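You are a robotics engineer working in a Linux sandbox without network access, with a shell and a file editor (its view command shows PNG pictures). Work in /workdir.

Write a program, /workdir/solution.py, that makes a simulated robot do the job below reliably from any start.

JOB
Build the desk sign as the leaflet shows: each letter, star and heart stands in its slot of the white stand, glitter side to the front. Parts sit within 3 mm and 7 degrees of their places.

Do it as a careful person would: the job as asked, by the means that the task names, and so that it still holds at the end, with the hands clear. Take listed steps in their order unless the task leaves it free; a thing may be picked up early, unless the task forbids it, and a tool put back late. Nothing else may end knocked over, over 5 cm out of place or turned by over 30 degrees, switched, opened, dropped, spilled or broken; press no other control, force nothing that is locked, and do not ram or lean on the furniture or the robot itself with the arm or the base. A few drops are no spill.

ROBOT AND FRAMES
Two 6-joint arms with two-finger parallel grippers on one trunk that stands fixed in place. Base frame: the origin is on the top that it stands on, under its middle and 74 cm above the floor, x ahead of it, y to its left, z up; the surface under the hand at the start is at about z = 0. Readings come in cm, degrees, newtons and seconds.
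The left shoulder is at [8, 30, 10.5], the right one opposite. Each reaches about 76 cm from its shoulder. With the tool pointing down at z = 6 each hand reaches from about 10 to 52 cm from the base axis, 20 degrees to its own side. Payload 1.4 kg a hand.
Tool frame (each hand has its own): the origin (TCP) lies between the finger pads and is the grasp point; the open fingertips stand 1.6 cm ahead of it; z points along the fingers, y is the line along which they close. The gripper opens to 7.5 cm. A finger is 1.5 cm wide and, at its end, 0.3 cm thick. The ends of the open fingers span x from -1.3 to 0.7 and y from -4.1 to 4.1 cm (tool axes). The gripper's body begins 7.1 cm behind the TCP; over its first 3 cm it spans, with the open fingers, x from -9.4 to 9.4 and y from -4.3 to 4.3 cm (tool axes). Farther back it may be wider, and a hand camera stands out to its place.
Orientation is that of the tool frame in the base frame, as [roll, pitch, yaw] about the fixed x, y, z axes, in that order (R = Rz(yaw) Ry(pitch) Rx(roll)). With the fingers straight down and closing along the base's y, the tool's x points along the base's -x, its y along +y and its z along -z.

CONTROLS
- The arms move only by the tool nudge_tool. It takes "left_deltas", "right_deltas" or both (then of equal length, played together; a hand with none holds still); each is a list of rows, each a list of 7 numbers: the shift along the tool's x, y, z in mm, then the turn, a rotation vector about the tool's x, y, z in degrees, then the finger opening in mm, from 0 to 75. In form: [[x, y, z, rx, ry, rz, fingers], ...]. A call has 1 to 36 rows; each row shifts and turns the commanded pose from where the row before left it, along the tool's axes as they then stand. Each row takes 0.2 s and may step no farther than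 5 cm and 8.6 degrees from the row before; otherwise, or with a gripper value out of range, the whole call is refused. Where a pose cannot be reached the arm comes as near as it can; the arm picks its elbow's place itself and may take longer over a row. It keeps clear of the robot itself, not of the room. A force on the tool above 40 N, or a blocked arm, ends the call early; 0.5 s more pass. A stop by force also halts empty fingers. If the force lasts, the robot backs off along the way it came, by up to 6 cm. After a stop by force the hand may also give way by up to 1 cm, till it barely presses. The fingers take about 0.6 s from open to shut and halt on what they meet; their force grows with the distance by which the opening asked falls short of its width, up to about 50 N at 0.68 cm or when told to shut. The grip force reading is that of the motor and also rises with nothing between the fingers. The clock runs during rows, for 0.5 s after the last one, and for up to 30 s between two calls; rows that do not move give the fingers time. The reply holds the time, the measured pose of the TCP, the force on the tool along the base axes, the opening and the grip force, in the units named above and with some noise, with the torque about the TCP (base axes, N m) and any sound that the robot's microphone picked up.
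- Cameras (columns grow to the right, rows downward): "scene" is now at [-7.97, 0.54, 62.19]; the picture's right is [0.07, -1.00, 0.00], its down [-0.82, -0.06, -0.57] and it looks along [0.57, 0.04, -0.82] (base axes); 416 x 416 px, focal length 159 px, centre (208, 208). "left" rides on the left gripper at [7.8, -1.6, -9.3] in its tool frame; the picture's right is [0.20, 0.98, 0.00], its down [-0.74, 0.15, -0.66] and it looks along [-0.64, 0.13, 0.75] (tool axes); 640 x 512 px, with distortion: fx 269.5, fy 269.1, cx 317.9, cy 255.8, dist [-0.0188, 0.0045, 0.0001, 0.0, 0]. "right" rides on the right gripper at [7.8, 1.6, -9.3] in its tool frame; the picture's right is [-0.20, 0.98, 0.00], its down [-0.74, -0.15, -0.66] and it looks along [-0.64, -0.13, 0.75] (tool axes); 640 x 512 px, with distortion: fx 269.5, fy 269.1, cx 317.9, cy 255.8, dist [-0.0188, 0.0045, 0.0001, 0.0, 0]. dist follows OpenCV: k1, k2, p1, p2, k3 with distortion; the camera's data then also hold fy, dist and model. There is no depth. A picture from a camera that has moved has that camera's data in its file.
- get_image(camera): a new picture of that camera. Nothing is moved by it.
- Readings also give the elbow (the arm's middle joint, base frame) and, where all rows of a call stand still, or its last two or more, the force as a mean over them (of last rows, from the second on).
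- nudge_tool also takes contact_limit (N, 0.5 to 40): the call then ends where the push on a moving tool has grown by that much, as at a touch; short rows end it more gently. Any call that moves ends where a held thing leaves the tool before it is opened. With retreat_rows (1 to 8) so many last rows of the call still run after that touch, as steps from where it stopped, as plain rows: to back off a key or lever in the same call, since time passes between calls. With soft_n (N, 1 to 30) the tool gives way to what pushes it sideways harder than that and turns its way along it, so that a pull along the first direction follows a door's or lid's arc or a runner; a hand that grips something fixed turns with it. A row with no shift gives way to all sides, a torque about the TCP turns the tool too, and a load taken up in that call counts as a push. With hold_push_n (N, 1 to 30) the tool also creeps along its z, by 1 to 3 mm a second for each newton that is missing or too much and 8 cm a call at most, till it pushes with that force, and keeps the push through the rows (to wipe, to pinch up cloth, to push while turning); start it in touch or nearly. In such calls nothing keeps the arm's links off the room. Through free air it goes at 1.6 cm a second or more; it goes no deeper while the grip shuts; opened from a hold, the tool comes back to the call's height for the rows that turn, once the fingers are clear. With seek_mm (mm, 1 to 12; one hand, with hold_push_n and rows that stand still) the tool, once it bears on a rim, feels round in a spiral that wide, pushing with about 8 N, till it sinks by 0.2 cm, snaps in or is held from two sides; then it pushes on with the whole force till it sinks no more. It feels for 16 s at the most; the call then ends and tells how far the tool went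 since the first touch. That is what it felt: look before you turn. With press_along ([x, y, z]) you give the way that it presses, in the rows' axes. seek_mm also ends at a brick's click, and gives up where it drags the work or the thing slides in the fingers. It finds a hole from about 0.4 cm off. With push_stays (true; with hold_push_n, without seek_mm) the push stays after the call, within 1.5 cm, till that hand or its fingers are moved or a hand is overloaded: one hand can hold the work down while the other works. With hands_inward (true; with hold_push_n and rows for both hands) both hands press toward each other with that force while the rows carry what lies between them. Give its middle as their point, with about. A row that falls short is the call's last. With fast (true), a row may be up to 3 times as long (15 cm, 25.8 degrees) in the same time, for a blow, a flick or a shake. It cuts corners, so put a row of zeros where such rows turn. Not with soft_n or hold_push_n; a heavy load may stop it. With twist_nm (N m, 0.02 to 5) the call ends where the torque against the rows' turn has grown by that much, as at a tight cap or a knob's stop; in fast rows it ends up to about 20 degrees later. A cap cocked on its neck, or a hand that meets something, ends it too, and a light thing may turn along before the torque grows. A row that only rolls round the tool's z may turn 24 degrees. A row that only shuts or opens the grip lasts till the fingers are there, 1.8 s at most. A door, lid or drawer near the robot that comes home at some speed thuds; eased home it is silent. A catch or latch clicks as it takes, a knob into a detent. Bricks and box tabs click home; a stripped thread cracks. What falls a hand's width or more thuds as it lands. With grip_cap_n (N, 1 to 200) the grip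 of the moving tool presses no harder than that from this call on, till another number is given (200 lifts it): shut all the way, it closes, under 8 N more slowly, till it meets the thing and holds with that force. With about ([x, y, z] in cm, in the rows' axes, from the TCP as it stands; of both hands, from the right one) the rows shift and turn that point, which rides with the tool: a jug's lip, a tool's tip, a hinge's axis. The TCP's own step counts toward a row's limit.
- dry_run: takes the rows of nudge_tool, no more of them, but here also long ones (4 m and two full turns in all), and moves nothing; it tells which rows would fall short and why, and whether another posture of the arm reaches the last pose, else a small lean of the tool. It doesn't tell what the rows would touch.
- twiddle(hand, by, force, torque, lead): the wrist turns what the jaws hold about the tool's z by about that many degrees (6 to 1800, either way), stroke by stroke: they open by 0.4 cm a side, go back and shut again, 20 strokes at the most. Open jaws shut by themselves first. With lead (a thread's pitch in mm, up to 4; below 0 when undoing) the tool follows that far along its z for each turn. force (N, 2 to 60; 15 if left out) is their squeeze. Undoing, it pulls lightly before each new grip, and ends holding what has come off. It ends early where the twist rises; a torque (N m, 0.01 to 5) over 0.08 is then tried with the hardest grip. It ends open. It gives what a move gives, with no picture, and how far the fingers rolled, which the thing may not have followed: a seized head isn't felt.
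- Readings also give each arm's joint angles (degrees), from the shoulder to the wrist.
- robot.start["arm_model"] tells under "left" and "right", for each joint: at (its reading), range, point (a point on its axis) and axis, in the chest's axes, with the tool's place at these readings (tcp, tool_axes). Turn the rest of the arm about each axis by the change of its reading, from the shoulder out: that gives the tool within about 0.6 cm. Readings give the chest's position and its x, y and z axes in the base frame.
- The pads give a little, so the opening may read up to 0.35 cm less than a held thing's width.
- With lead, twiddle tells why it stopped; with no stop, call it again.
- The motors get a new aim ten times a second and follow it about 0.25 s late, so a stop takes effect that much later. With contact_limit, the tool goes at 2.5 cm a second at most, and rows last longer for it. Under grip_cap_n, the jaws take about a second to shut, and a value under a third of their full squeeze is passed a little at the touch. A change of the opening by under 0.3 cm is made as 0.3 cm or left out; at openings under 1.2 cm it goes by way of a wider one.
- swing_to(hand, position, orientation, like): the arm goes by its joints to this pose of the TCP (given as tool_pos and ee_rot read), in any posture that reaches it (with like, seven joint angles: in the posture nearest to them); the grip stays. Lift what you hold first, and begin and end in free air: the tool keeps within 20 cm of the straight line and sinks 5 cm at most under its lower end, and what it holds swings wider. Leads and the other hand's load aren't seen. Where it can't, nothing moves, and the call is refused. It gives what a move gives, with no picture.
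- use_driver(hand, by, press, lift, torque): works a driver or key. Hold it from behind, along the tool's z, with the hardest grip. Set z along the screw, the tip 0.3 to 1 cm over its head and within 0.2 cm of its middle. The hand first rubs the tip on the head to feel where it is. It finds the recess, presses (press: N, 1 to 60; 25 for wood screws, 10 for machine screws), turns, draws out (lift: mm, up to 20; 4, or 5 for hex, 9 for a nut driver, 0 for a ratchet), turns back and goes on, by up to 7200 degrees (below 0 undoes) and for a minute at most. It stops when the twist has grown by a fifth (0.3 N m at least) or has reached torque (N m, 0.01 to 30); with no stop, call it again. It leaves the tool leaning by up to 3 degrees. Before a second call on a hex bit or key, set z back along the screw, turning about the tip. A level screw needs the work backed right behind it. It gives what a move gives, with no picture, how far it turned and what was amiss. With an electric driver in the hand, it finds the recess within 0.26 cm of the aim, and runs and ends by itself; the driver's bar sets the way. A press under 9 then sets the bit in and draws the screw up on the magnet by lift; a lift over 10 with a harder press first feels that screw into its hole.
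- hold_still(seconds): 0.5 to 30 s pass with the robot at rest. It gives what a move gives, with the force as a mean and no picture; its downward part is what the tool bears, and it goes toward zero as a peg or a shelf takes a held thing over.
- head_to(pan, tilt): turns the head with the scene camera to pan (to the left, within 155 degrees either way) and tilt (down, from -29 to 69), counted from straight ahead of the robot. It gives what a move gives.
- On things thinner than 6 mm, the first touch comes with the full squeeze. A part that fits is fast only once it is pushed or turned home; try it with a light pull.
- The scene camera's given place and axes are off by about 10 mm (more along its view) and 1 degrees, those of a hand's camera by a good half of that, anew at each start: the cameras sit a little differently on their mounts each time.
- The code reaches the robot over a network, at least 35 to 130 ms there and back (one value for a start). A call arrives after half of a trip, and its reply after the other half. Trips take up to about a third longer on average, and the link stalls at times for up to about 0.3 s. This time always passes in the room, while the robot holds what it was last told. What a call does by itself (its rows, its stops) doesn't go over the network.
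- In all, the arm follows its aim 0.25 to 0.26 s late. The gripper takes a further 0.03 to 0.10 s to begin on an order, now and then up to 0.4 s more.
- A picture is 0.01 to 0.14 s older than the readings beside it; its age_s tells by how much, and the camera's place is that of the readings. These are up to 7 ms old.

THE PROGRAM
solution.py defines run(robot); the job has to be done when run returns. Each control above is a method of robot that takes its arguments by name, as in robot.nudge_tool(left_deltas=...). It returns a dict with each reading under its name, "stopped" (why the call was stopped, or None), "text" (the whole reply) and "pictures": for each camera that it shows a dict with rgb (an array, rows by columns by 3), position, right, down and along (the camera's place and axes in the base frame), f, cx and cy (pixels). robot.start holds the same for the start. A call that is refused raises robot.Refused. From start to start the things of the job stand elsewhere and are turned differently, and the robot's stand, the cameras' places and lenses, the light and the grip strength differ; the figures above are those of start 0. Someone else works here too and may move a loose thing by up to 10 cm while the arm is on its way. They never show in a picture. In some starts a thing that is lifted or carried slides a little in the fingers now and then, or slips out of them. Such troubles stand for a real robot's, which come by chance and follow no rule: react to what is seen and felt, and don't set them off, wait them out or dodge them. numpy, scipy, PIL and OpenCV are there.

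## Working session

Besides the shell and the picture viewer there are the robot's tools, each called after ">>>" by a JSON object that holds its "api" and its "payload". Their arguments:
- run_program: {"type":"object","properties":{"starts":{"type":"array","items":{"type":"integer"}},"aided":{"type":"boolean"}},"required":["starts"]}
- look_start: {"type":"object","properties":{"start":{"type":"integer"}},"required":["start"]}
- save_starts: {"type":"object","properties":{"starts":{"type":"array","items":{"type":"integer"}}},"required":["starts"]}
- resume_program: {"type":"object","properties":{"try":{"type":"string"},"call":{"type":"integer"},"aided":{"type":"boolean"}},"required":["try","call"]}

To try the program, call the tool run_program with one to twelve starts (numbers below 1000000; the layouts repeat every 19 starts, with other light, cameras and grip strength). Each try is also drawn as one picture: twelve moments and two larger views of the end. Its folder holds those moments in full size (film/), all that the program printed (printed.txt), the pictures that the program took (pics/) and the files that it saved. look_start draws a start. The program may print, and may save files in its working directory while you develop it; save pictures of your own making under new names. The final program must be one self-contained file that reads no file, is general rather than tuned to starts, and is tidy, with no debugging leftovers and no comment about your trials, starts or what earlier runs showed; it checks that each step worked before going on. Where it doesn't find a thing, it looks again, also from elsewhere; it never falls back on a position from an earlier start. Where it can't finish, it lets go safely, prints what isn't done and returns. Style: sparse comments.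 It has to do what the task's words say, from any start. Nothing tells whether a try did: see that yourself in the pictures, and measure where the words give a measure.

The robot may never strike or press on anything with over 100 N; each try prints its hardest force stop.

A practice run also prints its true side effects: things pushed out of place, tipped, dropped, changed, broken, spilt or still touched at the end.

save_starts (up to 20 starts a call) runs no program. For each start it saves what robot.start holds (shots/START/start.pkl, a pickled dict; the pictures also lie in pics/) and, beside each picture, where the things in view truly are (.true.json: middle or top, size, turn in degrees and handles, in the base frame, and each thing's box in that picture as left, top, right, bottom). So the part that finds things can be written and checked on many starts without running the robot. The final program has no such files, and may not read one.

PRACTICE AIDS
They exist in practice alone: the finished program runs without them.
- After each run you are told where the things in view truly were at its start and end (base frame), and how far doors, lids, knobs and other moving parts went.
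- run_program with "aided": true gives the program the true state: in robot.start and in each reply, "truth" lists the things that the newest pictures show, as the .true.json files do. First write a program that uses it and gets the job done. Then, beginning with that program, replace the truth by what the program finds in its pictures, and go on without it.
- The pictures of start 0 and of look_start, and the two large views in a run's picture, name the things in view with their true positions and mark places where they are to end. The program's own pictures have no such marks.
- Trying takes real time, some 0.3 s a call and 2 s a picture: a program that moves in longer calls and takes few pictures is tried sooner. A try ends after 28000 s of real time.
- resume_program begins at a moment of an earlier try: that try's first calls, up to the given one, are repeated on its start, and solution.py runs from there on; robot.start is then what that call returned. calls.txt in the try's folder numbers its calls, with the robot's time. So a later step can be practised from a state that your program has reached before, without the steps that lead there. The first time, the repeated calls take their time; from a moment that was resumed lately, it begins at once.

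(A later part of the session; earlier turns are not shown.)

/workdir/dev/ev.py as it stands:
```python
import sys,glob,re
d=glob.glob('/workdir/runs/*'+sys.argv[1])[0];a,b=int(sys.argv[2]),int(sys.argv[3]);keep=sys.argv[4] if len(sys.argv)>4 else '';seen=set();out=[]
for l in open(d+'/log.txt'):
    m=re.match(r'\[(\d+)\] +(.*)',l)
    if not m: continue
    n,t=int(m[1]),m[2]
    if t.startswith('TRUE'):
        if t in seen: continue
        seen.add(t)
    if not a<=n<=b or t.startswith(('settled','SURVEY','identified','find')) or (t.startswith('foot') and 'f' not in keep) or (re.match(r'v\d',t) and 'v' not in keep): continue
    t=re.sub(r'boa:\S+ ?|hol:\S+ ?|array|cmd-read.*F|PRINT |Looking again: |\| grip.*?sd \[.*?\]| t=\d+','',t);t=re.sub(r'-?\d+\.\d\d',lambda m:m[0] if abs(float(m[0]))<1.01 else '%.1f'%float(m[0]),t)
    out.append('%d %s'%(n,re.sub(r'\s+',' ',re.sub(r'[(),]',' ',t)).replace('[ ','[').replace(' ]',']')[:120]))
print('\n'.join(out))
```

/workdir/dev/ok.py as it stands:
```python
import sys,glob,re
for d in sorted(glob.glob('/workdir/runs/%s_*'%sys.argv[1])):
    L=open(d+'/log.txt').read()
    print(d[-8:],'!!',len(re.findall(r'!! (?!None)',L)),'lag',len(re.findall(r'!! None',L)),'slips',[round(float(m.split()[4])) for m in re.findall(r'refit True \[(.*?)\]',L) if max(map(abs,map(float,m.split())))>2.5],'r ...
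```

```bash
cd /workdir; python dev/ok.py 026; python dev/ev.py 026_start139 0 130 v | cut -c1-110 | awk 'NR>9' | head -70
```

```text
start128 !! 0 lag 0 slips [] refitF 0 Fmax 6.6 ["real 836 cpu 59 {'survey': 1, 'pick': 12, 'land': 28, 'inspect': 1, 'confirm': 2}"]
start129 !! 0 lag 0 slips [] refitF 0 Fmax 8.0 ["real 959 cpu 57 {'survey': 1, 'pick': 10, 'land': 34, 'inspect': 4, 'confirm': 1}"]
start130 !! 0 lag 3 slips [1, 1, 1, 4, 1] refitF 0 Fmax 15.1 ["real 1175 cpu 77 {'survey': 1, 'pick': 12, 'land': 46, 'inspect': 6, 'confirm': 2}"]
start131 !! 0 lag 0 slips [2] refitF 0 Fmax 6.3 ["real 820 cpu 54 {'survey': 1, 'pick': 10, 'land': 24, 'inspect': 2, 'confirm': 1}"]
start132 !! 0 lag 1 slips [0] refitF 0 Fmax 10.8 ["real 1061 cpu 61 {'survey': 1, 'pick': 10, 'land': 48, 'inspect': 4, 'confirm': 1}"]
start133 !! 0 lag 1 slips [] refitF 0 Fmax 8.8 ["real 736 cpu 53 {'survey': 1, 'pick': 10, 'land': 24, 'inspect': 1, 'confirm': 2}"]
start134 !! 0 lag 0 slips [] refitF 0 Fmax 8.9 ["real 965 cpu 67 {'survey': 1, 'pick': 15, 'land': 30, 'confirm': 1}"]
start135 !! 0 lag 0 slips [] refitF 0 Fmax 6.3 ["real 781 cpu 53 {'survey': 1, 'pick': 12, 'land': 24, 'inspect': 1, 'confirm': 2}"]
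start136 !! 0 lag 0 slips [] refitF 0 Fmax 4.6 ["real 755 cpu 52 {'survey': 1, 'pick': 10, 'land': 28, 'inspect': 1, 'confirm': 2}"]
start137 !! 0 lag 1 slips [0, 1] refitF 0 Fmax 17.5 ["real 1111 cpu 69 {'survey': 1, 'pick': 13, 'land': 50, 'inspect': 2, 'confirm': 2}"]
start138 !! 0 lag 1 slips [4, 2] refitF 0 Fmax 11.4 ["real 993 cpu 68 {'survey': 1, 'pick': 11, 'land': 34, 'inspect': 6, 'confirm': 2}"]
start139 !! 0 lag 0 slips [] refitF 336 Fmax 0 ["real 3357 cpu 646 {'survey': 30, 'pick': 2, 'inspect': 28}"]
7 v000 scene sta:253/0.96 
7 v000 scene sta:253/0.96 
7 v000 scene sta:253/0.96 
10 v001 left sta:220/0.99 
15 v002 right sta:85/0.86 !!
15 v002 right sta:85/0.86 !
15 v002 right sta:86/0.86 !
15 v002 right sta:86/0.86 !
20 v003 left sta:54/1.00 
23 v004 left sta:58/0.98 
28 v005 right !
31 v006 right 
34 v007 right 
37 v008 right 
40 v009 right !
40 PICK V right 0 15 from 11
43 v010 right !red:54/0.24 !O:69/0.31 !hea:50/0.36 !S:14/0.36 
46 v011 right !red:69/0.20 !O:72/0.20 !hea:33/0.24 !S:16/0.32 
49 v012 right 
50 closed 1.1 [0.32 0.58 2.2 0.45 0.8 -0.47]
51 v013 right V:14/1.00 
53 v014 right V:12/0.79 !S:34/0.39 
53 PLACE V 1 0
56 v015 right V:19/0.50 !sta:124/0.00 !!!!T:42/0.14 !E:69/0.08 !blu:53/0.04 !U:68/0.00 !A:33/0.00 
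56 the stand isn't where it was.
61 v016 scene sta:249/0.97 !!red:57/0.12 !O:54/0.05 !S:66/0.00 !hea:60/0.00 
61 v016 scene sta:250/0.97 !!red:59/0.12 !O:56/0.05 !S:67/0.00 !hea:61/0.00 
61 v016 scene sta:250/0.97 !!red:60/0.10 !O:56/0.03 !S:61/0.00 !hea:60/0.00 
61 v016 scene sta:250/0.97 
61 v016 scene sta:250/0.97 
61 v016 scene sta:250/0.97 !!red:56/0.20 !hea:74/0.03 
61 v016 scene sta:250/0.97 
64 v017 left sta:223/0.99 V:6/0.00 
67 v018 left sta:13/0.93 !V:34/0.00 
70 v019 left sta:58/0.98 
70 INSPECT True
77 v020 left !V:23/0.00 !hea:55/0.00 
77 v020 left !V:63/0.30 !hea:36/0.00 
77 refit False [0. 0. 0. 0. 0. 0.]
80 v021 left !V:44/0.00 
80 v021 left !V:74/0.05 
80 refit False [0. 0. 0. 0. 0. 0.]
83 v022 left !red:30/0.00 !V:18/0.00 !O:51/0.14 
83 v022 left !red:36/0.00 !V:90/0.17 !O:48/0.14 
83 refit False [0. 0. 0. 0. 0. 0.]
86 v023 left !red:29/0.03 !V:22/0.00 !O:53/0.09 
86 v023 left !red:29/0.03 !V:90/0.28 !O:52/0.08 
86 refit False [0. 0. 0. 0. 0. 0.]
87 v024 right !sta:173/0.05 !!!V:16/0.37 !T:52/0.00 !E:25/0.03 !blu:22/0.00 !U:48/0.00 !A:41/0.00 
94 v025 left !!V:23/0.00 !hea:52/0.00 
94 v025 left !!V:68/0.28 !hea:55/0.00 
94 refit False [0. 0. 0. 0. 0. 0.]
97 v026 left !V:46/0.09 
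97 v026 left !V:76/0.09 
97 refit False [0. 0. 0. 0. 0. 0.]
100 v027 left !!V:24/0.00 !S:19/0.31 !hea:52/0.20 
100 v027 left !!V:51/0.02 !S:19/0.31 
100 refit False [0. 0. 0. 0. 0. 0.]
103 v028 left !V:37/0.05 
103 v028 left !V:64/0.14 
103 refit False [0. 0. 0. 0. 0. 0.]
104 v029 right V:18/0.42 !sta:128/0.10 !!E:51/0.37 !blu:53/0.11 
111 v030 left !red:16/0.21 !V:26/0.00 !hea:62/0.02 
111 v030 left !red:16/0.21 !V:47/0.21 !hea:32/0.00 
111 refit False [0. 0. 0. 0. 0. 0.]
114 v031 left !red:16/0.23 !V:30/0.00 !hea:63/0.00 
114 v031 left !red:16/0.23 !V:46/0.19 !hea:38/0.00 
114 refit False [0. 0. 0. 0. 0. 0.]
117 v032 left !V:31/0.06 !O:51/0.17 
117 v032 left !V:73/0.21 !O:51/0.17 
```

```bash
cd /workdir; wc -l src/*.py; ls runs | tail -30; cat mk.sh
```

```text
   159 src/a_base.py
   235 src/b_shapes.py
   318 src/c_vision.py
   215 src/d_filter.py
   144 src/e_hand.py
   355 src/f_world.py
   344 src/g_plan.py
   512 src/h_job.py
  2282 total
018_start117
019_start116
020_start0
021_start120
021_start121
021_start122
021_start123
021_start124
021_start125
021_start126
021_start127
022_start122
023_start106
023_start110
023_start121
023_start122
024_start122
025_start122
026_start128
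026_start129
026_start130
026_start131
026_start132
026_start133
026_start134
026_start135
026_start136
026_start137
026_start138
026_start139
#!/bin/bash
cd /workdir; if [ "$1" = final ]; then cat src/[a-y]_*.py > solution.py; else cat src/[a-y]_*.py dev/hook.py $1 > solution.py; fi; python -m py_compile solution.py; rm -rf __pycache__
```

```bash
cd /workdir; cat src/f_world.py
```

```text
# ---------------------------------------------------------------- the scene

SIGN = ("red star", "V", "O", "T", "E", "blue star", "U", "S", "A", "heart")  # in the order of STAND_SLOTS
STEPS = (("V", "O", "T", "E"), ("red star", "blue star"), ("U", "S", "A"), ("heart",))
ANY_PART = ((0, 0, 2.9), (2.25, THICKNESS / 2, 2.9))
PLAY_IN_SLOT = spread((0.06, 0.06, 0.01), (0.3, 0.3, 1.5))


class Thing(Link):
    """A body with boxes (centre, half size) to keep clear of."""

    def __init__(self, model, name, solid, boxes, slots=()):
        super().__init__(model, None, pose(), np.zeros(6))
        self.name, self.solid, self.boxes = name, solid, boxes
        self.found, self.astray, self.hint = False, False, pose()
        self.spots = [Spot(self, pose((x, y, z - SLOT_DEPTH))) for x, y, z in slots]

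    def present(self):
        return self.found and getattr(self.parent, "found", True)


class Spot:
    """A slot; its pose is that of a part seated in it."""

    def __init__(self, thing, T):
        self.thing, self.T, self.part, self.unseen = thing, T, None, False

    def seat(self, flipped):
        return self.T @ ABOUT_FACE if flipped else self.T

    def pose(self, flipped=False):
        return self.thing.pose() @ self.seat(flipped)


class Part(Thing):
    def __init__(self, model, name):
        self.glitter = {"red star": RED, "heart": RED, "blue star": BLUE}.get(name, GOLD)
        solid, self.points = make_part(name, self.glitter), fill_part(name, 0.2)
        low, high = solid.edges[:, 0].min(0), solid.edges[:, 0].max(0)
        super().__init__(model, name, solid, [((low + high) / 2, (high - low) / 2)])
        self.spot, self.flipped, self.middle = None, False, self.points.mean(0)
        self.front = self.points[(self.points[:, 1] < -0.4) & (self.points[:, 2] > SLOT_DEPTH)]

    def centre(self):
        return apply(self.pose(), self.middle)

    def held_flat(self):
        return abs(self.T[1, 1]) > 0.9

    def floor(self, view):
        """The glossy edges of a part tell little, and next to nothing to the hand that holds it by its faces."""
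        edge_on = view.eye and view.eye.part is self and self.held_flat()
        return np.maximum(super().floor(view), spread(0.05, 0.8)) * (50 if edge_on else 1)

    def slip(self, shift, angle):
        """Allows for a slip in the fingers, along and about the tool's axes."""
        self.doubt(spread(shift, angle), inv(self.T) @ pose(PAD))

    def align(self):
        """A gripped part lies flat between the fingers."""
        normal = np.array([0, np.sign(self.T[1, 1]), 0])
        R = turn(np.cross(self.T[:3, 1], normal)) @ self.T[:3, :3]
        self.expect(pose(self.T[:3, 3] * (1, 0, 1), R), spread((10, 0.04, 10), (0.5, 100, 0.4)))

    def lose(self):
        self.leave()
        self.found = False
        self.place(None, self.pose(), np.zeros(6))

    def enter(self, spot, flipped, sigma=PLAY_IN_SLOT):
        self.leave()
        self.spot, spot.part, self.flipped, self.found = spot, self, flipped, True
        self.place(spot.thing, spot.seat(flipped), sigma)

    def leave(self):
        if self.spot:
            self.spot.part = None
        self.spot = None


def boxes_of(things):
    return [(thing.pose() @ pose(centre), half) for thing in things if thing.found for centre, half in thing.boxes]


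def missing(support, due=12):
    return support.due > due and support.share < 0.4


def borne_out(support, least):
    return support.due > 12 and support.share > least


class World:
    def __init__(self, robot):
        self.robot, self.model, self.first_look, self.dead_ends = robot, Model(), None, []
        model = self.model
        self.hands = [Hand(robot, model, name) for name in HANDS]
        self.head = Link(model, None, pose(), np.zeros(6))
        self.head_camera = Link(model, self.head, pose(), spread((0.8, 0.8, 1.3), 0.8))
        w, d, h = np.array(STAND_SIZE) / 2
        leaflet = [((0, y + 15, 0), (25, 15, z)) for y, z in ((18.5, 4), (20.3, 8), (22.2, 14), (25, 28))]
        walls = [((0, 60, 50), (100, 20, 60)), ((81.5, 0, 50), (20, 100, 60)), ((-82, 50, 50), (20, 40, 60))]
        self.board = Thing(model, "board", make_board(), [((0, 0, -1), (*np.divide(BOARD_SIZE, 2), 1)), *leaflet, *walls])
        self.stand = Thing(model, "stand", make_stand(), [((0, d / 2, h), (w, d / 2, h)),
                                                          ((0, -d / 2, STEP_TOP / 2), (w, d / 2, STEP_TOP / 2))], STAND_SLOTS)
        half = np.array(HOLDER_SIZE) / 2
        self.holders = [Thing(model, "holder", make_holder(), [(half * (0, 0, 1), half)], HOLDER_SLOTS) for _ in range(2)]
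        self.parts = {name: Part(model, name) for name in SIGN}
        self.carriers = [self.stand, *self.holders]
        self.things = [*self.carriers, self.board, *self.parts.values()]
        self.spots = [spot for thing in self.things for spot in thing.spots]
        for spot in self.spots:
            spot.unseen = spot.thing is not self.stand
        self.fixtures = [corners(h.kinematics.base * (1, 1, 0), (4, 10.3, 0.4)) for h in self.hands]
        self.fixtures.append(np.vstack([corners((0, 0, 2), (5.3, 5.3, 2)), corners((-16, 0, 58), (4, 4, 0))]))
        for hand in self.hands:
            self.calibrate(hand, View(robot.start["pictures"][hand.name]))

    def calibrate(self, hand, view):
        """Finds how the camera sits on its hand from the open fingers."""
        edges = {hand.tool: hand.gripper.outline(hand.width)}
        saved = self.model.save()
        guess = self.model.lock(view, hand.camera, edges)
        if self.model.fit(view, hand.camera, lambda: edges, guess)[hand.tool].share > 0.7:
            return True
        self.model.restore(saved)
        return False

    def picture(self, eye):
        """A new picture from a hand, or from the head if eye is None."""
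        name = eye.name if eye else "scene"
        view = View(self.robot.get_image(camera=name)["pictures"][name])
        if eye:
            eye.note(view.read @ inv(eye.mount))
        else:
            self.head.T, self.first_look = view.read, self.first_look or view
        view.eye, view.camera = eye, eye.camera if eye else self.head_camera
        return view

    def mask(self, view, unseen=True):
        view.T, view.blocked = view.camera.pose(), np.zeros_like(view.blocked)
        back = inv(view.T)
        for hand in self.hands:
            fingers, arm = hand.pieces()
            block(view, [apply(back, P) for P in (fingers if hand is view.eye else fingers + arm)], 3)
        block(view, [apply(back @ spot.pose(), corners((0, 0, 3.5), (2.1, 0.7, 2.3)))
                     for spot in self.spots if spot.unseen and spot.thing.found and unseen], 1)

    def edges(self, view, skipped=(), border=3):
        self.mask(view)
        things, back = [thing for thing in self.things if thing.present()], inv(view.T)
        found = view.edges([(thing.solid, back @ thing.pose()) for thing in things], border)
        return {thing: e for thing, e in zip(things, found) if len(e[0]) > 2 and thing not in skipped}

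    def groups(self, edges):
        """Joins the edges of seated parts to those of the thing that they stand in; the richest come first."""
        groups = {}
        for thing, (P, D, contrast) in edges.items():
            head, T = (thing.parent, thing.T) if getattr(thing, "spot", None) else (thing, pose())
            groups.setdefault(head, []).append((apply(T, P), D @ T[:3, :3].T, contrast))
        groups = {head: [np.vstack(e) for e in zip(*members)] for head, members in groups.items()}
        return dict(sorted(((h, e) for h, e in groups.items() if len(e[0]) > 15), key=lambda g: -len(g[1][0])))

    def take_in(self, view):
        """Brings the model up to date with a picture. Things that aren't where they were due are left out."""
        model, saved, skipped = self.model, self.model.save(), {}
        guess = model.lock(view, view.camera, self.groups(self.edges(view, border=-10)))
        for _ in range(3):
            model.restore(saved)
            supports = model.fit(view, view.camera, lambda: self.edges(view, skipped), guess)
            gone = {thing: support for thing, support in supports.items() if missing(support)}
            if not gone:
                break
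            skipped.update(gone)
        else:
            model.restore(saved)
        view.T = view.camera.pose()
        view.supports = collections.defaultdict(lambda: Support(0, 0), {**supports, **skipped})
        return view

    def see(self, eye, carrier=None):
        """Takes in a new picture, and notes carriers that have left their places; the given one is needed now."""
        view = self.take_in(self.picture(eye))
        for thing in self.carriers:
            support = view.supports[thing]
            thing.astray = missing(support, 20 if thing is carrier else 60) or (thing.astray and not borne_out(support, 0.85))
        if carrier and carrier.astray:
            raise Trouble(f"the {carrier.name} isn't where it was")
        return view

    def guess(self, view, thing):
        """Where the colours of a picture best suit the board, the stand or a holder."""
        self.mask(view)
        maps = materials(view)

        def beyond(other, size):
            P = apply(inv(other.pose()), np.dstack([GROUND, GROUND[..., 0] * 0]))
            return (np.abs(P[..., :2]) - np.divide(size, 2)).max(2)
        if thing is self.board:
            mat = from_above(view, maps[MAT], BOARD_TOP)
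            return best_rectangle(3 * mat, 1 - mat, BOARD_SIZE, True)
        allowed = beyond(self.board, BOARD_SIZE) < 3
        for other in self.carriers:
            if other.found and not other.astray and other is not thing:
                allowed &= beyond(other, STAND_SIZE[:2] if other is self.stand else HOLDER_SIZE[:2]) > 3
        if any(spot.part for spot in thing.spots):
            allowed &= beyond(thing, (0, 0)) < 18
        if thing is self.stand:
            stone = from_above(view, maps[STONE], 4.5)
            return best_rectangle(stone, 1 - stone, (33, 11.5), allowed)
        return best_rectangle(from_above(view, maps[WOOD], 2), from_above(view, maps[MAT], 2), (20, 14), allowed)

    def find(self, view, thing, least):
        """Looks for a thing where it is due, then all over the picture, till that share of its edges is found."""
        model, saved, trials = self.model, self.model.save(), []
        if not (thing.found and borne_out(self.take_in(view).supports[thing], least)):
            model.restore(saved)
            was_found, thing.found = thing.found, False
            T = self.guess(self.take_in(view), thing)
            thing.found = True
            sigma = spread((1.5, 1.5, 0.1), (0.7, 0.7, 4)) if thing is self.stand else spread((1.5, 1.5, 0), (0, 0, 3))
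            for turned in [T] if thing is self.board else [T, T @ ABOUT_FACE]:
                model.restore(saved)
                thing.place(None, turned, sigma)
                support = self.take_in(view).supports[thing]
                trials.append((support.share + self.darkness(view, thing), support, model.save()))
            _, support, best = max(trials, key=lambda trial: trial[0])
            if not borne_out(support, least):
                model.restore(saved)
                thing.found, thing.astray, thing.hint = was_found, True, T
                return False
            model.restore(best)
        thing.astray, thing.hint = False, thing.pose()
        return True

    def darkness(self, view, thing):
        """Slots look dark, whether filled or not."""
        if not thing.spots:
            return 0
        P = np.vstack([apply(spot.pose(), [(x, 0, SLOT_DEPTH) for x in (-0.6, 0, 0.6)]) for spot in thing.spots])
        P = apply(inv(view.T), P)
        u = view.pixels(P)
        seen = pick(view.draw([(thing.solid, inv(view.T) @ thing.pose())])[1], u) * (P[:, 2] - 0.8) < 1
        return 1 - pick(view.tones[..., 0], u[seen]).mean() / 150 if seen.any() else 0

    def misfits(self, view, spot, parts):
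        """How badly each part, facing either way, would explain the picture at a slot: one table, or none if hidden."""
        self.mask(view, unseen=False)
        back, costs = inv(view.T), np.zeros((len(parts), 2))
        u = view.pixels(apply(back @ spot.pose(), corners((0, 0, 3.6), (2.4, 0.8, 2.4))))
        if not view.inside(u).all():
            return []
        zone = cv2.fillConvexPoly(np.zeros_like(view.blocked), cv2.convexHull(np.int32(u)), 1)
        if view.blocked[zone > 0].mean() > 0.2:
            return []
        rows, columns = np.nonzero(zone & (view.blocked == 0))
        light = np.percentile(view.tones[rows, columns, 0], 90)
        dark = np.clip(1.5 - 2 * view.tones[..., 0] / light, 0, 1)
        usual = COLOURS @ TONES
        usual = usual[:, 1:] / (15 + usual[:, :1])
        odd = np.minimum(np.linalg.norm(view.hues[:, :, None] - usual[SIDE:].astype(np.float32), axis=3) / 0.5, 1)
        table = np.dstack([dark] * SIDE + [1 - dark[..., None] * (1 - 0.8 * odd)])
        table[..., SIDE] *= 0.6
        for (k, part), flipped in itertools.product(enumerate(parts), (0, 1)):
            labels = view.draw([(part.solid, back @ spot.pose(flipped))])[0][rows, columns]
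            costs[k, flipped] = min(table[rows + i, columns + j, labels].mean() for i in (-1, 0, 1) for j in (-1, 0, 1))
        return [costs]

    def unforeseen(self, view, part):
        """A picture's oddness if the part is left out, and the inverse depth and the labels of what is known."""
        self.mask(view)
        back = inv(view.T)
        block(view, [apply(back, P) for P in self.fixtures], 2)
        labels, nearness, _ = view.draw([(thing.solid, back @ thing.pose())
                                         for thing in self.things if thing.present() and thing is not part])
        return oddness(view, labels), nearness, labels

    def cutout(self, view, part, place):
        return Cutout(view, *self.unforeseen(view, part)[:2], part, place)

    def strays(self, view, part):
        """Places where a picture shows something of about the size of a part that isn't accounted for."""
        odd, nearness, labels = self.unforeseen(view, part)
        if not view.eye:
            before, now = cv2.erode(self.first_look.tones[..., 0], np.ones((3, 3))), view.tones[..., 0]
            odd = np.where(labels == TABLE, np.minimum(odd, 8 * (0.8 - now / (before + 1))), odd)
        count, owner, sizes, middles = cv2.connectedComponentsWithStats(np.uint8((odd > 0.2) & (nearness > 0)))
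        places = []
        for k in range(1, count):
            if sizes[k, cv2.CC_STAT_AREA] > 5:
                depth = 1 / np.median(nearness[owner == k]) - 1
                place = apply(view.T, np.r_[(middles[k] - view.centre) / view.f, 1] * depth)
                if 1.5 < sizes[k, cv2.CC_STAT_AREA] * (depth / view.f) ** 2 < 50 and self.is_likely(place, 0 if view.eye else 3):
                    places.append(place)
        return places

    def is_likely(self, place, margin):
        """Whether it is worth looking for a part there."""
        x, y, _ = apply(inv(self.board.pose()), place)
        return (abs(x) < 61.5 + margin and y < BOARD_SIZE[1] / 2 + 0.7 + margin and place[0] > 0
                and all(np.linalg.norm((place - hand.kinematics.base)[:2]) > 8.5 for hand in self.hands)
                and all(np.linalg.norm(place - other) > 4 for other in self.dead_ends))

    def make_out(self, part, cutouts, place):
        """How a loose part lies near a place that several pictures show."""
        grid = place + np.array(list(itertools.product(np.arange(-4, 4.1, 0.4), repeat=3)))
        votes = np.array([c.odd[c.index(grid, pose()[None])[0]] for c in cutouts])
        solid = (votes.min(0) > -0.3) & (votes.sum(0) > 1) & (grid[:, 2] > 0)
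        poses = steps(np.c_[np.tile(grid[solid].mean(0) if solid.any() else place, (2500, 1)),
                            Rotation.random(2500, random_state=0).as_rotvec()])
        poses = poses @ pose(-part.middle)
        ground = Boxes([(self.board.pose() @ pose((0, 0, -BOARD_TOP - 5)), (200, 200, 5)), *boxes_of([self.board])[:1],
                        *boxes_of(self.carriers)])

        def sunk(poses):
            P = part.points[::25] @ poses[:, :3, :3].transpose(0, 2, 1) + poses[:, None, :3, 3]
            return 8 * np.clip(-ground.gaps(P.reshape(-1, 3)) - 0.1, 0, 0.5).reshape(len(poses), -1).sum(1)
        T = trace(cutouts, poses, pose(part.middle), spread(0.35, 10), sunk)
        body = pose((0, 0, 3.5))
        likes = [T @ body @ pose(R=turn(v)) @ inv(body) for v in (np.zeros(3), *np.pi * np.eye(3))]
        return trace(cutouts, np.repeat(likes, 20, 0), body, spread(0.2, 6), sunk)

    def adopt(self, view, part, T, sigma, at, least):
        """Takes on a new pose for a part, if that share of its edges then shows in the picture."""
        saved, was_found = self.model.save(), part.found
        part.T, part.found = T, True
        part.doubt(sigma, at)
        if borne_out(self.take_in(view).supports[part], least):
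            return True
        self.model.restore(saved)
        part.found = was_found
        return False

    def readmit(self, view, part, T, least):
        """Takes a lost part back in at about T: in a slot if it has fallen into one, else loose."""
        for spot, flipped in itertools.product(self.spots, (0, 1)):
            if not spot.part and is_near(spot.pose(flipped), T, 1.3, 25):
                saved = self.model.save()
                part.enter(spot, flipped)
                if borne_out(self.take_in(view).supports[part], 0.75):
                    return True
                part.lose()
                self.model.restore(saved)
        return self.adopt(view, part, T, spread(0.2, 3), pose(part.middle), least)

    def refit(self, view, part, cutouts):
        """Finds how far a held part has slipped in the fingers."""
        free = spread((1, 0, 1), (0, 20, 0)) if part.held_flat() else spread((1, 0.3, 1), (8, 20, 8))
        at, tool = inv(part.T) @ pose(PAD), part.parent.pose()
        slips = steps(np.random.default_rng(0).normal(size=(1500, 6)) * free * np.linspace(0, 1.2, 1500)[:, None])
        T = inv(tool) @ trace(cutouts, part.pose() @ at @ slips @ inv(at), at, 0.3 * free)
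        return (purity(cutouts, tool @ T) > 0.4
                and self.adopt(view, part, T, 0.2 * free, inv(T) @ pose(PAD), 0.65))
```

```bash
cd /workdir; cat src/h_job.py
```

```text
# ---------------------------------------------------------------- the job

MOST_EFFORTS, MOST_TROUBLES = 30, 30


class Job:
    def __init__(self, robot):
        self.world = World(robot)
        self.hands, self.setbacks, self.current = self.world.hands, [], None
        self.efforts, self.searches, self.troubles = collections.Counter(), collections.defaultdict(Slot), 0

    def partner(self, hand):
        return self.hands[1 - self.hands.index(hand)]

    def route(self, hand, q, opening=None):
        """A way to a posture that keeps clear of all things and that the robot accepts, if there is one."""
        paths = Space(self.world, hand, opening and max(opening, hand.width)).paths(q)
        return next(filter(hand.is_allowed, itertools.islice(paths, 4)), None)

    def travel(self, hand, q, opening=None):
        path = self.route(hand, q, opening)
        if not path:
            raise Trouble(f"no free path for the {hand.name} hand")
        hand.move(path, opening)

    def rest(self, hand):
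        if np.abs(hand.commanded() - REST).max() > 5 * DEG:
            self.travel(hand, REST)

    def lift_clear(self, hand, floor=CRUISE + 2):
        space, start = Space(self.world, hand), hand.commanded()
        height = floor - space.lowest(start)
        if height > 0:
            ups = [start, *(space.raised(start, h) for h in np.linspace(0, height, 6)[1:])]
            hand.move([q for a, b in zip(ups, ups[1:]) for q in hand.line(a, b, 0.8)])

    def withdraw(self):
        """Takes both hands straight up and out of the head camera's way, and notes what they have lost."""
        for hand in sorted(self.hands, key=lambda h: h.part is not None):
            if hand.part:
                hand.set_fingers(0)
                if hand.width < 0.6:
                    hand.part.lose()
                    hand.part = None
            if not hand.part and hand.opening < 2.2:
                hand.set_fingers(max(2.2, hand.width + 1))
            self.lift_clear(hand)
            self.rest(hand)

    # ------------------------------------------------------------ looking

    def aim(self, target, eye=None, floor=CRUISE - 3, radius=4, suits=lambda camera: True, **wishes):
        """Points the camera of eye, or else of any empty hand, at a place. Gives the hand, if one can get there."""
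        spaces = {hand: Space(self.world, hand, alone=eye is None) for hand in self.hands}
        eyes = [eye] if eye else [hand for hand in self.hands if not hand.part]
        options = ((hand, q) for hand, q, camera in viewpoints(eyes, target, self.troubles, **wishes) if suits(camera)
                   and spaces[hand].lowest(q) > floor and spaces[hand].gap(q) > 3 and spaces[hand].sees(camera, target, radius))
        for hand, q in itertools.islice(options, 6):
            if eye is None:
                self.rest(self.partner(hand))
            path = self.route(hand, q)
            if path:
                hand.move(path)
                return hand
        return None

    def look_at(self, target, eye=None, carrier=None, **wishes):
        hand = self.aim(target, eye, **wishes)
        return hand and self.world.see(hand, carrier)

    def survey(self):
        """Finds the board, the stand and the holders, or checks that they are still in their places."""
        world = self.world
        self.withdraw()
        view = world.picture(None)
        if not world.board.found and not world.find(view, world.board, 0.45):
            raise Trouble("the board was not found")
        for thing in world.carriers:
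            thing.doubt(spread((0.3, 0.3, 0), (0, 0, 1)))
        supports = world.take_in(view).supports
        wanted = [thing for thing in world.carriers if thing.astray or supports[thing].share < 0.55]
        for thing in wanted:
            world.find(view, thing, 0.55)
        for thing in wanted:
            self.locate(thing)
        if any(spot.unseen for spot in world.spots):
            self.identify()

    def locate(self, thing):
        """Looks for a thing with a hand's camera: where the head's camera hints at it, then all along the board."""
        world = self.world
        places = [thing.hint] * 2 + [world.board.pose() @ pose((x, 0, 0)) for x in (-28, 0, 28)]
        for place, (aside, elevation) in zip(places, itertools.cycle(((90, 50), (60, 60)))):
            hand = self.aim(apply(place, (0, 0, 3)), floor=CRUISE + 1, distance=35, elevation=elevation,
                            line=heading(place, aside))
            if hand and world.find(world.picture(hand), thing, 0.7):
                return
        raise Trouble(f"the {thing.name} was not found")

    def identify(self):
        """Finds which part stands in which of the holders' slots, and which way it faces."""
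        world = self.world
        spots, parts = [spot for spot in world.spots if spot.unseen], list(world.parts.values())
        costs, doubtful = {spot: [] for spot in spots}, spots
        for aside, elevation, distance in ((90, 45, 29), (70, 35, 24), (110, 35, 24), (90, 45, 20), (60, 45, 29)):
            for holder in world.holders[::-1]:
                centres = [spot.pose()[:3, 3] for spot in doubtful if spot.thing is holder]
                view = centres and self.look_at(np.mean(centres, 0) + (0, 0, 3), carrier=holder, distance=distance,
                                                elevation=elevation, line=heading(holder.pose(), aside))
                for spot in holder.spots if view else ():
                    costs[spot] += world.misfits(view, spot, parts)
            table = np.array([np.mean(costs[spot] or [np.ones((len(parts), 2))], 0) for spot in spots])
            pairs = list(zip(*linear_sum_assignment(table.min(2))))
            doubtful = [spots[i] for i, k in pairs if table[i, k].min() > np.sort(table[i], None)[1] - 0.02]
            if not doubtful:
                break
        if not all(costs.values()):
            raise Trouble("some slots could not be seen")
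        for i, k in pairs:
            spots[i].unseen = False
            parts[k].enter(spots[i], int(table[i, k].argmin()))

    def confirm(self, part):
        """Gives a picture that shows a part in its slot. A part that isn't there counts as lost."""
        views = []
        for elevation in (35, 45, 25):
            view = self.look_at(part.centre(), carrier=part.spot.thing, floor=CRUISE, line=part.pose()[:3, 1],
                                elevation=elevation, unlike=views)
            if view and borne_out(view.supports[part], 0.55):
                return view
            views += [view] if view else []
        part.lose()
        raise Trouble(f"the {part.name} isn't in its slot")

    def recover(self, part):
        """Searches for a lost part: where the head's camera shows something, where it fell, then everywhere."""
        world, below, tried = self.world, part.centre() * (1, 1, 0) + 2 * UP, []

        def strays(view):
            return sorted(world.strays(view, part), key=lambda place: np.linalg.norm(place - below)) if view else []

        def places():
            seen = strays(world.see(None))
            yield from [*seen[:1], below, *seen[1:4]]
            areas = apply(world.board.pose(), list(itertools.product((0, -30, 30), (12, -8, -26), [0])))
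            for area in sorted(areas, key=lambda place: np.linalg.norm(place - below)):
                yield from strays(self.look_at(area, floor=CRUISE + 1, distance=35, elevation=65))[:2]
        self.withdraw()
        for place in places():
            if all(np.linalg.norm(place - other) > 3 for other in tried):
                tried.append(place)
                if self.examine(part, place):
                    return
        self.efforts[part] += 5
        world.dead_ends.clear()
        raise Trouble(f"the {part.name} was not found")

    def examine(self, part, place):
        """Looks at a place from several sides, and tells whether the part lies there."""
        world, views, cutouts = self.world, [], []
        floor = max(CRUISE - 3, place[2] + 7)
        for elevation, least in ((65, None), (45, None), (45, 0.55), (40, 0.3)):
            view = self.look_at(place, floor=floor, radius=1.8, elevation=elevation, distance=22, unlike=views)
            if not view:
                return False
            if not views:
                near = [(np.linalg.norm(other - place), *other) for other in world.strays(view, part)]
                if min(near, default=[np.inf])[0] > 10:
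                    return False
                place = np.array(min(near)[1:])
            views.append(view)
            cutouts.append(world.cutout(view, part, place))
            if least:
                T = world.make_out(part, cutouts, place)
                if purity(cutouts, T) > 0.35 and world.readmit(view, part, T, least):
                    self.look_at(part.centre(), floor=floor, line=part.pose()[:3, 1], distance=20, unlike=[view])
                    return True
        return False

    def inspect(self, hand):
        """Finds how a part sits in the fingers, holding it out to the other hand's camera if need be."""
        world, part, other = self.world, hand.part, self.partner(hand)

        def measured():
            cutouts, fitted = [], False
            if not part.held_flat():
                view = world.see(hand)
                if world.refit(view, part, [world.cutout(view, part, part.centre())]):
                    return True
            while len(cutouts) < 4 and (view := self.face(part, other, [c.view for c in cutouts])):
                if fitted and borne_out(view.supports[part], 0.75):
                    break
                cutouts.append(world.cutout(view, part, part.centre()))
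                fitted = world.refit(view, part, cutouts)
            world.see(hand)
            return fitted
        self.rest(other)
        self.lift_clear(hand, CRUISE)
        if part.held_flat() or not measured():
            for x in np.roll((34, 38, 28), self.efforts[part] // 6):
                self.rest(other)
                self.travel(hand, hand.offering(x))
                if measured():
                    break
        hand.unsure, hand.inspected = False, True
        self.rest(other)

    def face(self, part, eye, unlike):
        """A picture of a held part's face, with no other part behind it."""
        dark = Boxes(boxes_of(other for other in self.world.parts.values() if other is not part))
        normal, foot, shares = part.pose()[:3, 1], apply(part.pose(), (0, 0, 1.5)), np.linspace(1, 4, 60)

        def suits(camera):
            clear = (dark.gaps(camera + np.outer(shares, foot - camera)) > 2 * shares).all()
            return clear and (abs(unit(foot - camera) @ normal) > 0.75 or not part.held_flat())
        return self.look_at(part.centre(), eye, suits=suits, line=normal, elevation=35, distance=18, unlike=unlike)

    # ------------------------------------------------------------ handling

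    def come_over(self, hand, target, check, opening=None):
        """Goes to target(), after a look from a safe height."""
        space, q = Space(self.world, hand), hand.solve(target())[0]
        if space.lowest(q) < CRUISE - 1.5:
            self.travel(hand, space.raised(q, CRUISE - space.lowest(q)), opening)
            check()
        self.travel(hand, hand.solve(target())[0], opening)
        check()

    def settle(self, hand, target, point, tolerance, tries):
        """Brings the tool to target() until a point of it lies within tolerance of its place."""
        for attempt in range(tries):
            q, spare = hand.solve(target())
            if spare < 1 * DEG:
                raise Trouble(f"the {hand.name} hand can't reach")
            aim = q - (np.mean(hand.lags[-3:], 0) if hand.lags else hand.approach(q)[1])
            hand.move(hand.approach(aim)[0])
            hand.lags.append(np.clip(hand.joints.read - aim, -2.5 * hand.FRICTION, 2.5 * hand.FRICTION))
            miss = inv(target()) @ hand.tool.pose()
            shift, across = target()[:3, :3] @ (apply(miss, point) - point), target()[:3, 1]
            shift = np.array([shift @ np.cross(across, UP), shift @ across, shift[2]])
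            if (np.abs(shift) < np.multiply(tolerance, 1 + attempt / 4)).all():
                return

    def close_in(self, hand, part, grip, way, opening):
        """Comes at a part from the direction way, and shuts the fingers on it."""
        world, carrier = self.world, part.spot and part.spot.thing

        def back(distance):
            return pose(distance * way) @ part.pose() @ grip.T

        def miss():
            return (back(0) - hand.tool.pose())[:3, 3]

        def check():
            view = world.see(hand, carrier)
            if not carrier and purity([world.cutout(view, part, part.centre())], part.pose()) < -0.4:
                raise Trouble(f"the {part.name} isn't where it was")
        clear = standoff(part, back(0), way)
        self.come_over(hand, lambda: back(clear + (0.8 if carrier else 2.5)), check, opening)
        hand.lags = []
        self.settle(hand, lambda: back(clear), np.zeros(3), (0.25, 0.12, 0.6), 3)
        try:
            hand.shift(way * (miss() @ way + (0 if carrier else 0.2)), 0.6)
            check()
            for _ in range(0 if carrier else 3):
                if 0.15 < np.linalg.norm(miss()) < 1:
                    hand.shift(miss(), 0.2)
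            if np.linalg.norm(miss()) > 1:
                raise Trouble(f"the {hand.name} hand didn't get to the {part.name}")
            hand.set_fingers(0)
            if abs(hand.width - grip.width + 0.1) > 0.4 + 0.1 * (grip.width - THICKNESS):
                raise Trouble(f"the {part.name} wasn't gripped")
        except Trouble:
            hand.set_fingers(opening)
            hand.shift(way * clear, 0.6)
            raise

    def pick(self, part, hand, side, lean):
        world, grip, holder = self.world, Grip(grasp(side, lean), THICKNESS, 0), part.spot.thing
        q = hand.solve(part.pose() @ grip.T)[0]
        opening = next((w for w in (3.4, 2.8) if Space(world, hand, w, [part], True).gap(q) > 0.6), 2.2)
        self.rest(self.partner(hand))
        try:
            self.close_in(hand, part, grip, UP, opening)
        except Trouble:
            if not holder.astray:
                self.confirm(part)
            raise
        holder.doubt(spread((0.05, 0.05, 0), (0, 0, 0.3)))
        part.doubt(spread((0.03, 0.05, 0.01), (1.5, 0.5, 1.5)))
        part.hand_to(hand.tool)
        part.align()
        world.see(hand)
        hand.hold(part, unsure=False)
        hand.shift(2.6 * UP, 0.3)
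        holder.doubt(spread((0.08, 0.08, 0), (0, 0, 0.5)))
        part.slip(0.02, (0.5, 0.4, 0.4))
        self.check_grip(hand)

    def gather(self, part, hand, grip, opening):
        """Takes up a part that lies loose."""
        self.rest(self.partner(hand))
        try:
            self.close_in(hand, part, grip, -(part.pose() @ grip.T)[:3, :3] @ INWARD, opening)
        except Trouble:
            part.lose()
            raise
        part.place(hand.tool, inv(grip.T), spread(0.03, 0.4))
        hand.hold(part, unsure=True)
        hand.shift(3 * UP, 0.3)
        self.check_grip(hand)

    def hand_over(self, giver):
        world, part, taker = self.world, giver.part, self.partner(giver)
        self.rest(taker)
        plans = Relay(world, part, self.setbacks).passes(giver)
        grip, q = next((plan for plan in plans if self.route(giver, plan[1])), (None, None))
        if not grip:
            raise Trouble(f"no way was found to pass on the {part.name}")
        self.setbacks.append((part, None, grip))
        self.travel(giver, q)
        self.check_grip(giver)
        part.doubt(spread(0.2, 1.5), pose(part.middle))
        self.look_at(part.centre(), taker, line=part.pose()[:3, 1], distance=19)
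        self.close_in(taker, part, grip, -(part.pose() @ grip.T)[:3, :3] @ INWARD, min(grip.width + 1.6, 7.5))
        way = -giver.tool.pose()[:3, :3] @ INWARD
        clear = standoff(part, giver.tool.pose(), way)
        part.place(taker.tool, inv(grip.T), spread(0.03, 0.4))
        taker.hold(part, unsure=True)
        giver.part = None
        giver.set_fingers(min(giver.width + 1.4, 7.5))
        giver.shift((clear + 3) * way, 0.6)
        self.rest(giver)

    def check_grip(self, hand, carrier=None):
        if hand.width < 0.6:
            raise Trouble(f"the {hand.part.name} has slipped out")
        hand.part.slip((0.01, 0, 0.01), (0, 0.15, 0))
        hand.unsure |= missing(self.world.see(hand, carrier).supports[hand.part], 5) and not hand.inspected

    def place(self, hand, spot, flipped):
        """Feels a part into a slot. If it doesn't go in, it stays in the hand, to be inspected."""
        part, slot, bias = hand.part, self.searches[hand.part, spot], np.zeros(3)

        def above(height):
            return lifted(spot.pose() @ pose(bias) @ inv(spot.T) @ spot.seat(flipped) @ inv(part.T), SLOT_DEPTH + height)

        def check():
            spot.thing.doubt(spread((0.02, 0.02, 0.003), (0.01, 0.01, 0.06)))
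            self.check_grip(hand, spot.thing)

        def foot():
            return (inv(spot.pose()) @ part.pose())[:3, 3]
        self.rest(self.partner(hand))
        self.come_over(hand, lambda: above(2), check)
        hand.lags = []
        for _ in range(min(5 + 2 * slot.rounds, 10)):
            if hand.unsure:
                return
            bias[:2] = slot.aim()
            self.settle(hand, lambda: above(0.5), part.T[:3, 3], (0.05, 0.05, 0.3), 1)
            check()
            self.settle(hand, lambda: above(0.5), part.T[:3, 3], (0.05, 0.05, 0.3), 4)
            start = foot()
            hand.shift((max(SLOT_DEPTH - 0.8 - start[2], -1.8)) * UP, 0.15)
            for _ in range(2):
                if 0.2 < foot()[2] < SLOT_DEPTH - 0.17:
                    hand.shift((-foot()[2] - 0.2) * UP, 0.2)
            if foot()[2] < 0.35:
                del self.searches[part, spot]
                return self.release(hand, spot, flipped)
            hand.unsure = abs(foot()[2] - SLOT_DEPTH) > 0.2
            if hand.inspected or not hand.unsure:
                slot.missed(start[:2], foot()[:2])
            hand.shift(max(SLOT_DEPTH + 1.5 - foot()[2], 1.5) * UP, 0.3)
            spot.thing.doubt(spread((0.08, 0.08, 0), (0, 0, 0.3)))
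            part.slip((0.03, 0, 0.03), (0, 0.8, 0))
        slot.widen()
        hand.unsure = True

    def release(self, hand, spot, flipped):
        part, hand.part = hand.part, None
        part.enter(spot, flipped, spread((0.06, 0.06, 0.05), (0.7, 0.7, 2)))
        spot.thing.doubt(spread((0.08, 0.08, 0), (0, 0, 0.3)))
        hand.set_fingers(2.2)
        space, start = Space(self.world, hand), hand.commanded()
        hand.shift(2.5 * UP, 0.4)
        hand.move(hand.line(hand.commanded(), space.raised(start, 5), 0.6))
        if missing(self.world.see(hand).supports[part]):
            self.confirm(part)

    def set_down(self, hand):
        """Lays what a hand holds on a free piece of the board."""
        self.rest(self.partner(hand))
        space = Space(self.world, hand)
        for x, y in itertools.product((20, 28, 36, 44), np.arange(40, -20, -5) * -hand.gripper.side):
            T = tool_at((x, y, 12), 0, 20 * DEG)
            q, spare = hand.solve(lifted(T, BOARD_TOP + 0.4 - space.lowest(hand.solve(T)[0])))
            if spare > 3 * DEG and space.gap(q) > 0.3 and space.gap(space.raised(q, 1.5)) > 1.7 and self.route(hand, q):
                self.travel(hand, q)
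                hand.set_fingers(min(hand.width + 2, 7.5))
                hand.part.lose()
                hand.part = None
                return self.withdraw()
        raise Trouble(f"no room was found to lay down the {hand.part.name}")

    # ------------------------------------------------------------ the whole

    def deliver(self, hand):
        self.efforts[hand.part] += 1
        if self.efforts[hand.part] > MOST_EFFORTS:
            return self.set_down(hand)
        if hand.unsure:
            self.inspect(hand)
        stop, _ = Router(self.world, hand.part, self.setbacks).next_stop(hand, inv(hand.part.T), 0.4)
        return self.place(hand, *stop) if stop else self.hand_over(hand)

    def fetch(self, parts):
        """Takes up the part that is under way, else the first that can be moved."""
        parts = sorted(parts, key=lambda part: part is not self.current)
        for part in itertools.takewhile(lambda part: part.spot, parts):
            grip = Router(self.world, part, self.setbacks).first_grip()
            if grip:
                self.current = part
                self.efforts[part] += 1
                self.setbacks.append((part, (part.spot, part.flipped), grip))
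                return self.pick(part, *grip)
        self.current = part = next((part for part in parts if not part.spot), parts[0])
        self.efforts[part] += 1
        if not part.found:
            return self.recover(part)
        self.withdraw()
        for hand, grip, opening in Relay(self.world, part, self.setbacks).ranked_grips():
            T = part.pose() @ grip.T
            path = self.route(hand, hand.solve(T @ pose(-7 * INWARD))[0], opening)
            if path and hand.is_allowed([*path, hand.solve(T @ pose(0.5 * INWARD))[0]]):
                self.setbacks.append((part, None, grip))
                return self.gather(part, hand, grip, opening)
        self.efforts[part] += 5
        if self.efforts[part] < MOST_EFFORTS:
            self.world.dead_ends.append(part.centre())
            part.lose()
        raise Trouble(f"no way was found to take up the {part.name}")

    def is_done(self, part):
        return part.spot is self.world.stand.spots[SIGN.index(part.name)] and not part.flipped

    def next_parts(self):
        for names in STEPS:
            parts = [self.world.parts[name] for name in names]
            parts = [part for part in parts if not self.is_done(part) and self.efforts[part] < MOST_EFFORTS]
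            if parts:
                return parts
        return []

    def audit(self):
        """Looks over the sign. A part that doesn't sit right is to be done again."""
        unchecked = [part for part in self.world.parts.values() if self.is_done(part)]
        for part in unchecked:
            part.doubt(spread((0.03, 0.03, 0.15), (1, 1.5, 0)))
        while unchecked:
            view = self.confirm(unchecked[len(unchecked) // 4])
            for part in [part for part in unchecked if borne_out(view.supports[part], 0.55)]:
                unchecked.remove(part)
                if not is_near(part.spot.T, part.T, 0.3, 7):
                    part.leave()
                    raise Trouble(f"the {part.name} doesn't sit right")
                if back_to_front([self.world.cutout(view, part, part.centre())], part.pose()):
                    part.enter(part.spot, True)
                    raise Trouble(f"the {part.name} faces the back")

    def build(self):
        fresh = False
        while self.troubles < MOST_TROUBLES:
            try:
                if not fresh or any(thing.astray for thing in self.world.carriers):
                    self.survey()
                    fresh = True
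                holder = next((hand for hand in self.hands if hand.part), None)
                if holder:
                    self.deliver(holder)
                elif self.next_parts():
                    self.fetch(self.next_parts())
                else:
                    return self.audit()
            except Trouble as trouble:
                print(f"Looking again: {trouble}.")
                self.troubles, fresh = self.troubles + 1, False
                for hand in self.hands:
                    hand.unsure = True

    def finish(self):
        for hand in self.hands:
            with contextlib.suppress(Trouble):
                if hand.part:
                    self.set_down(hand)
        try:
            self.withdraw()
        except Trouble as trouble:
            print(f"The hands may not be clear: {trouble}.")
        left = [name for name, part in self.world.parts.items() if not self.is_done(part)]
        print("Not done: " + ", ".join(left) + "." if left else "The sign is built.")


def run(robot):
    job = Job(robot)
    try:
        job.build()
    finally:
        job.finish()
```

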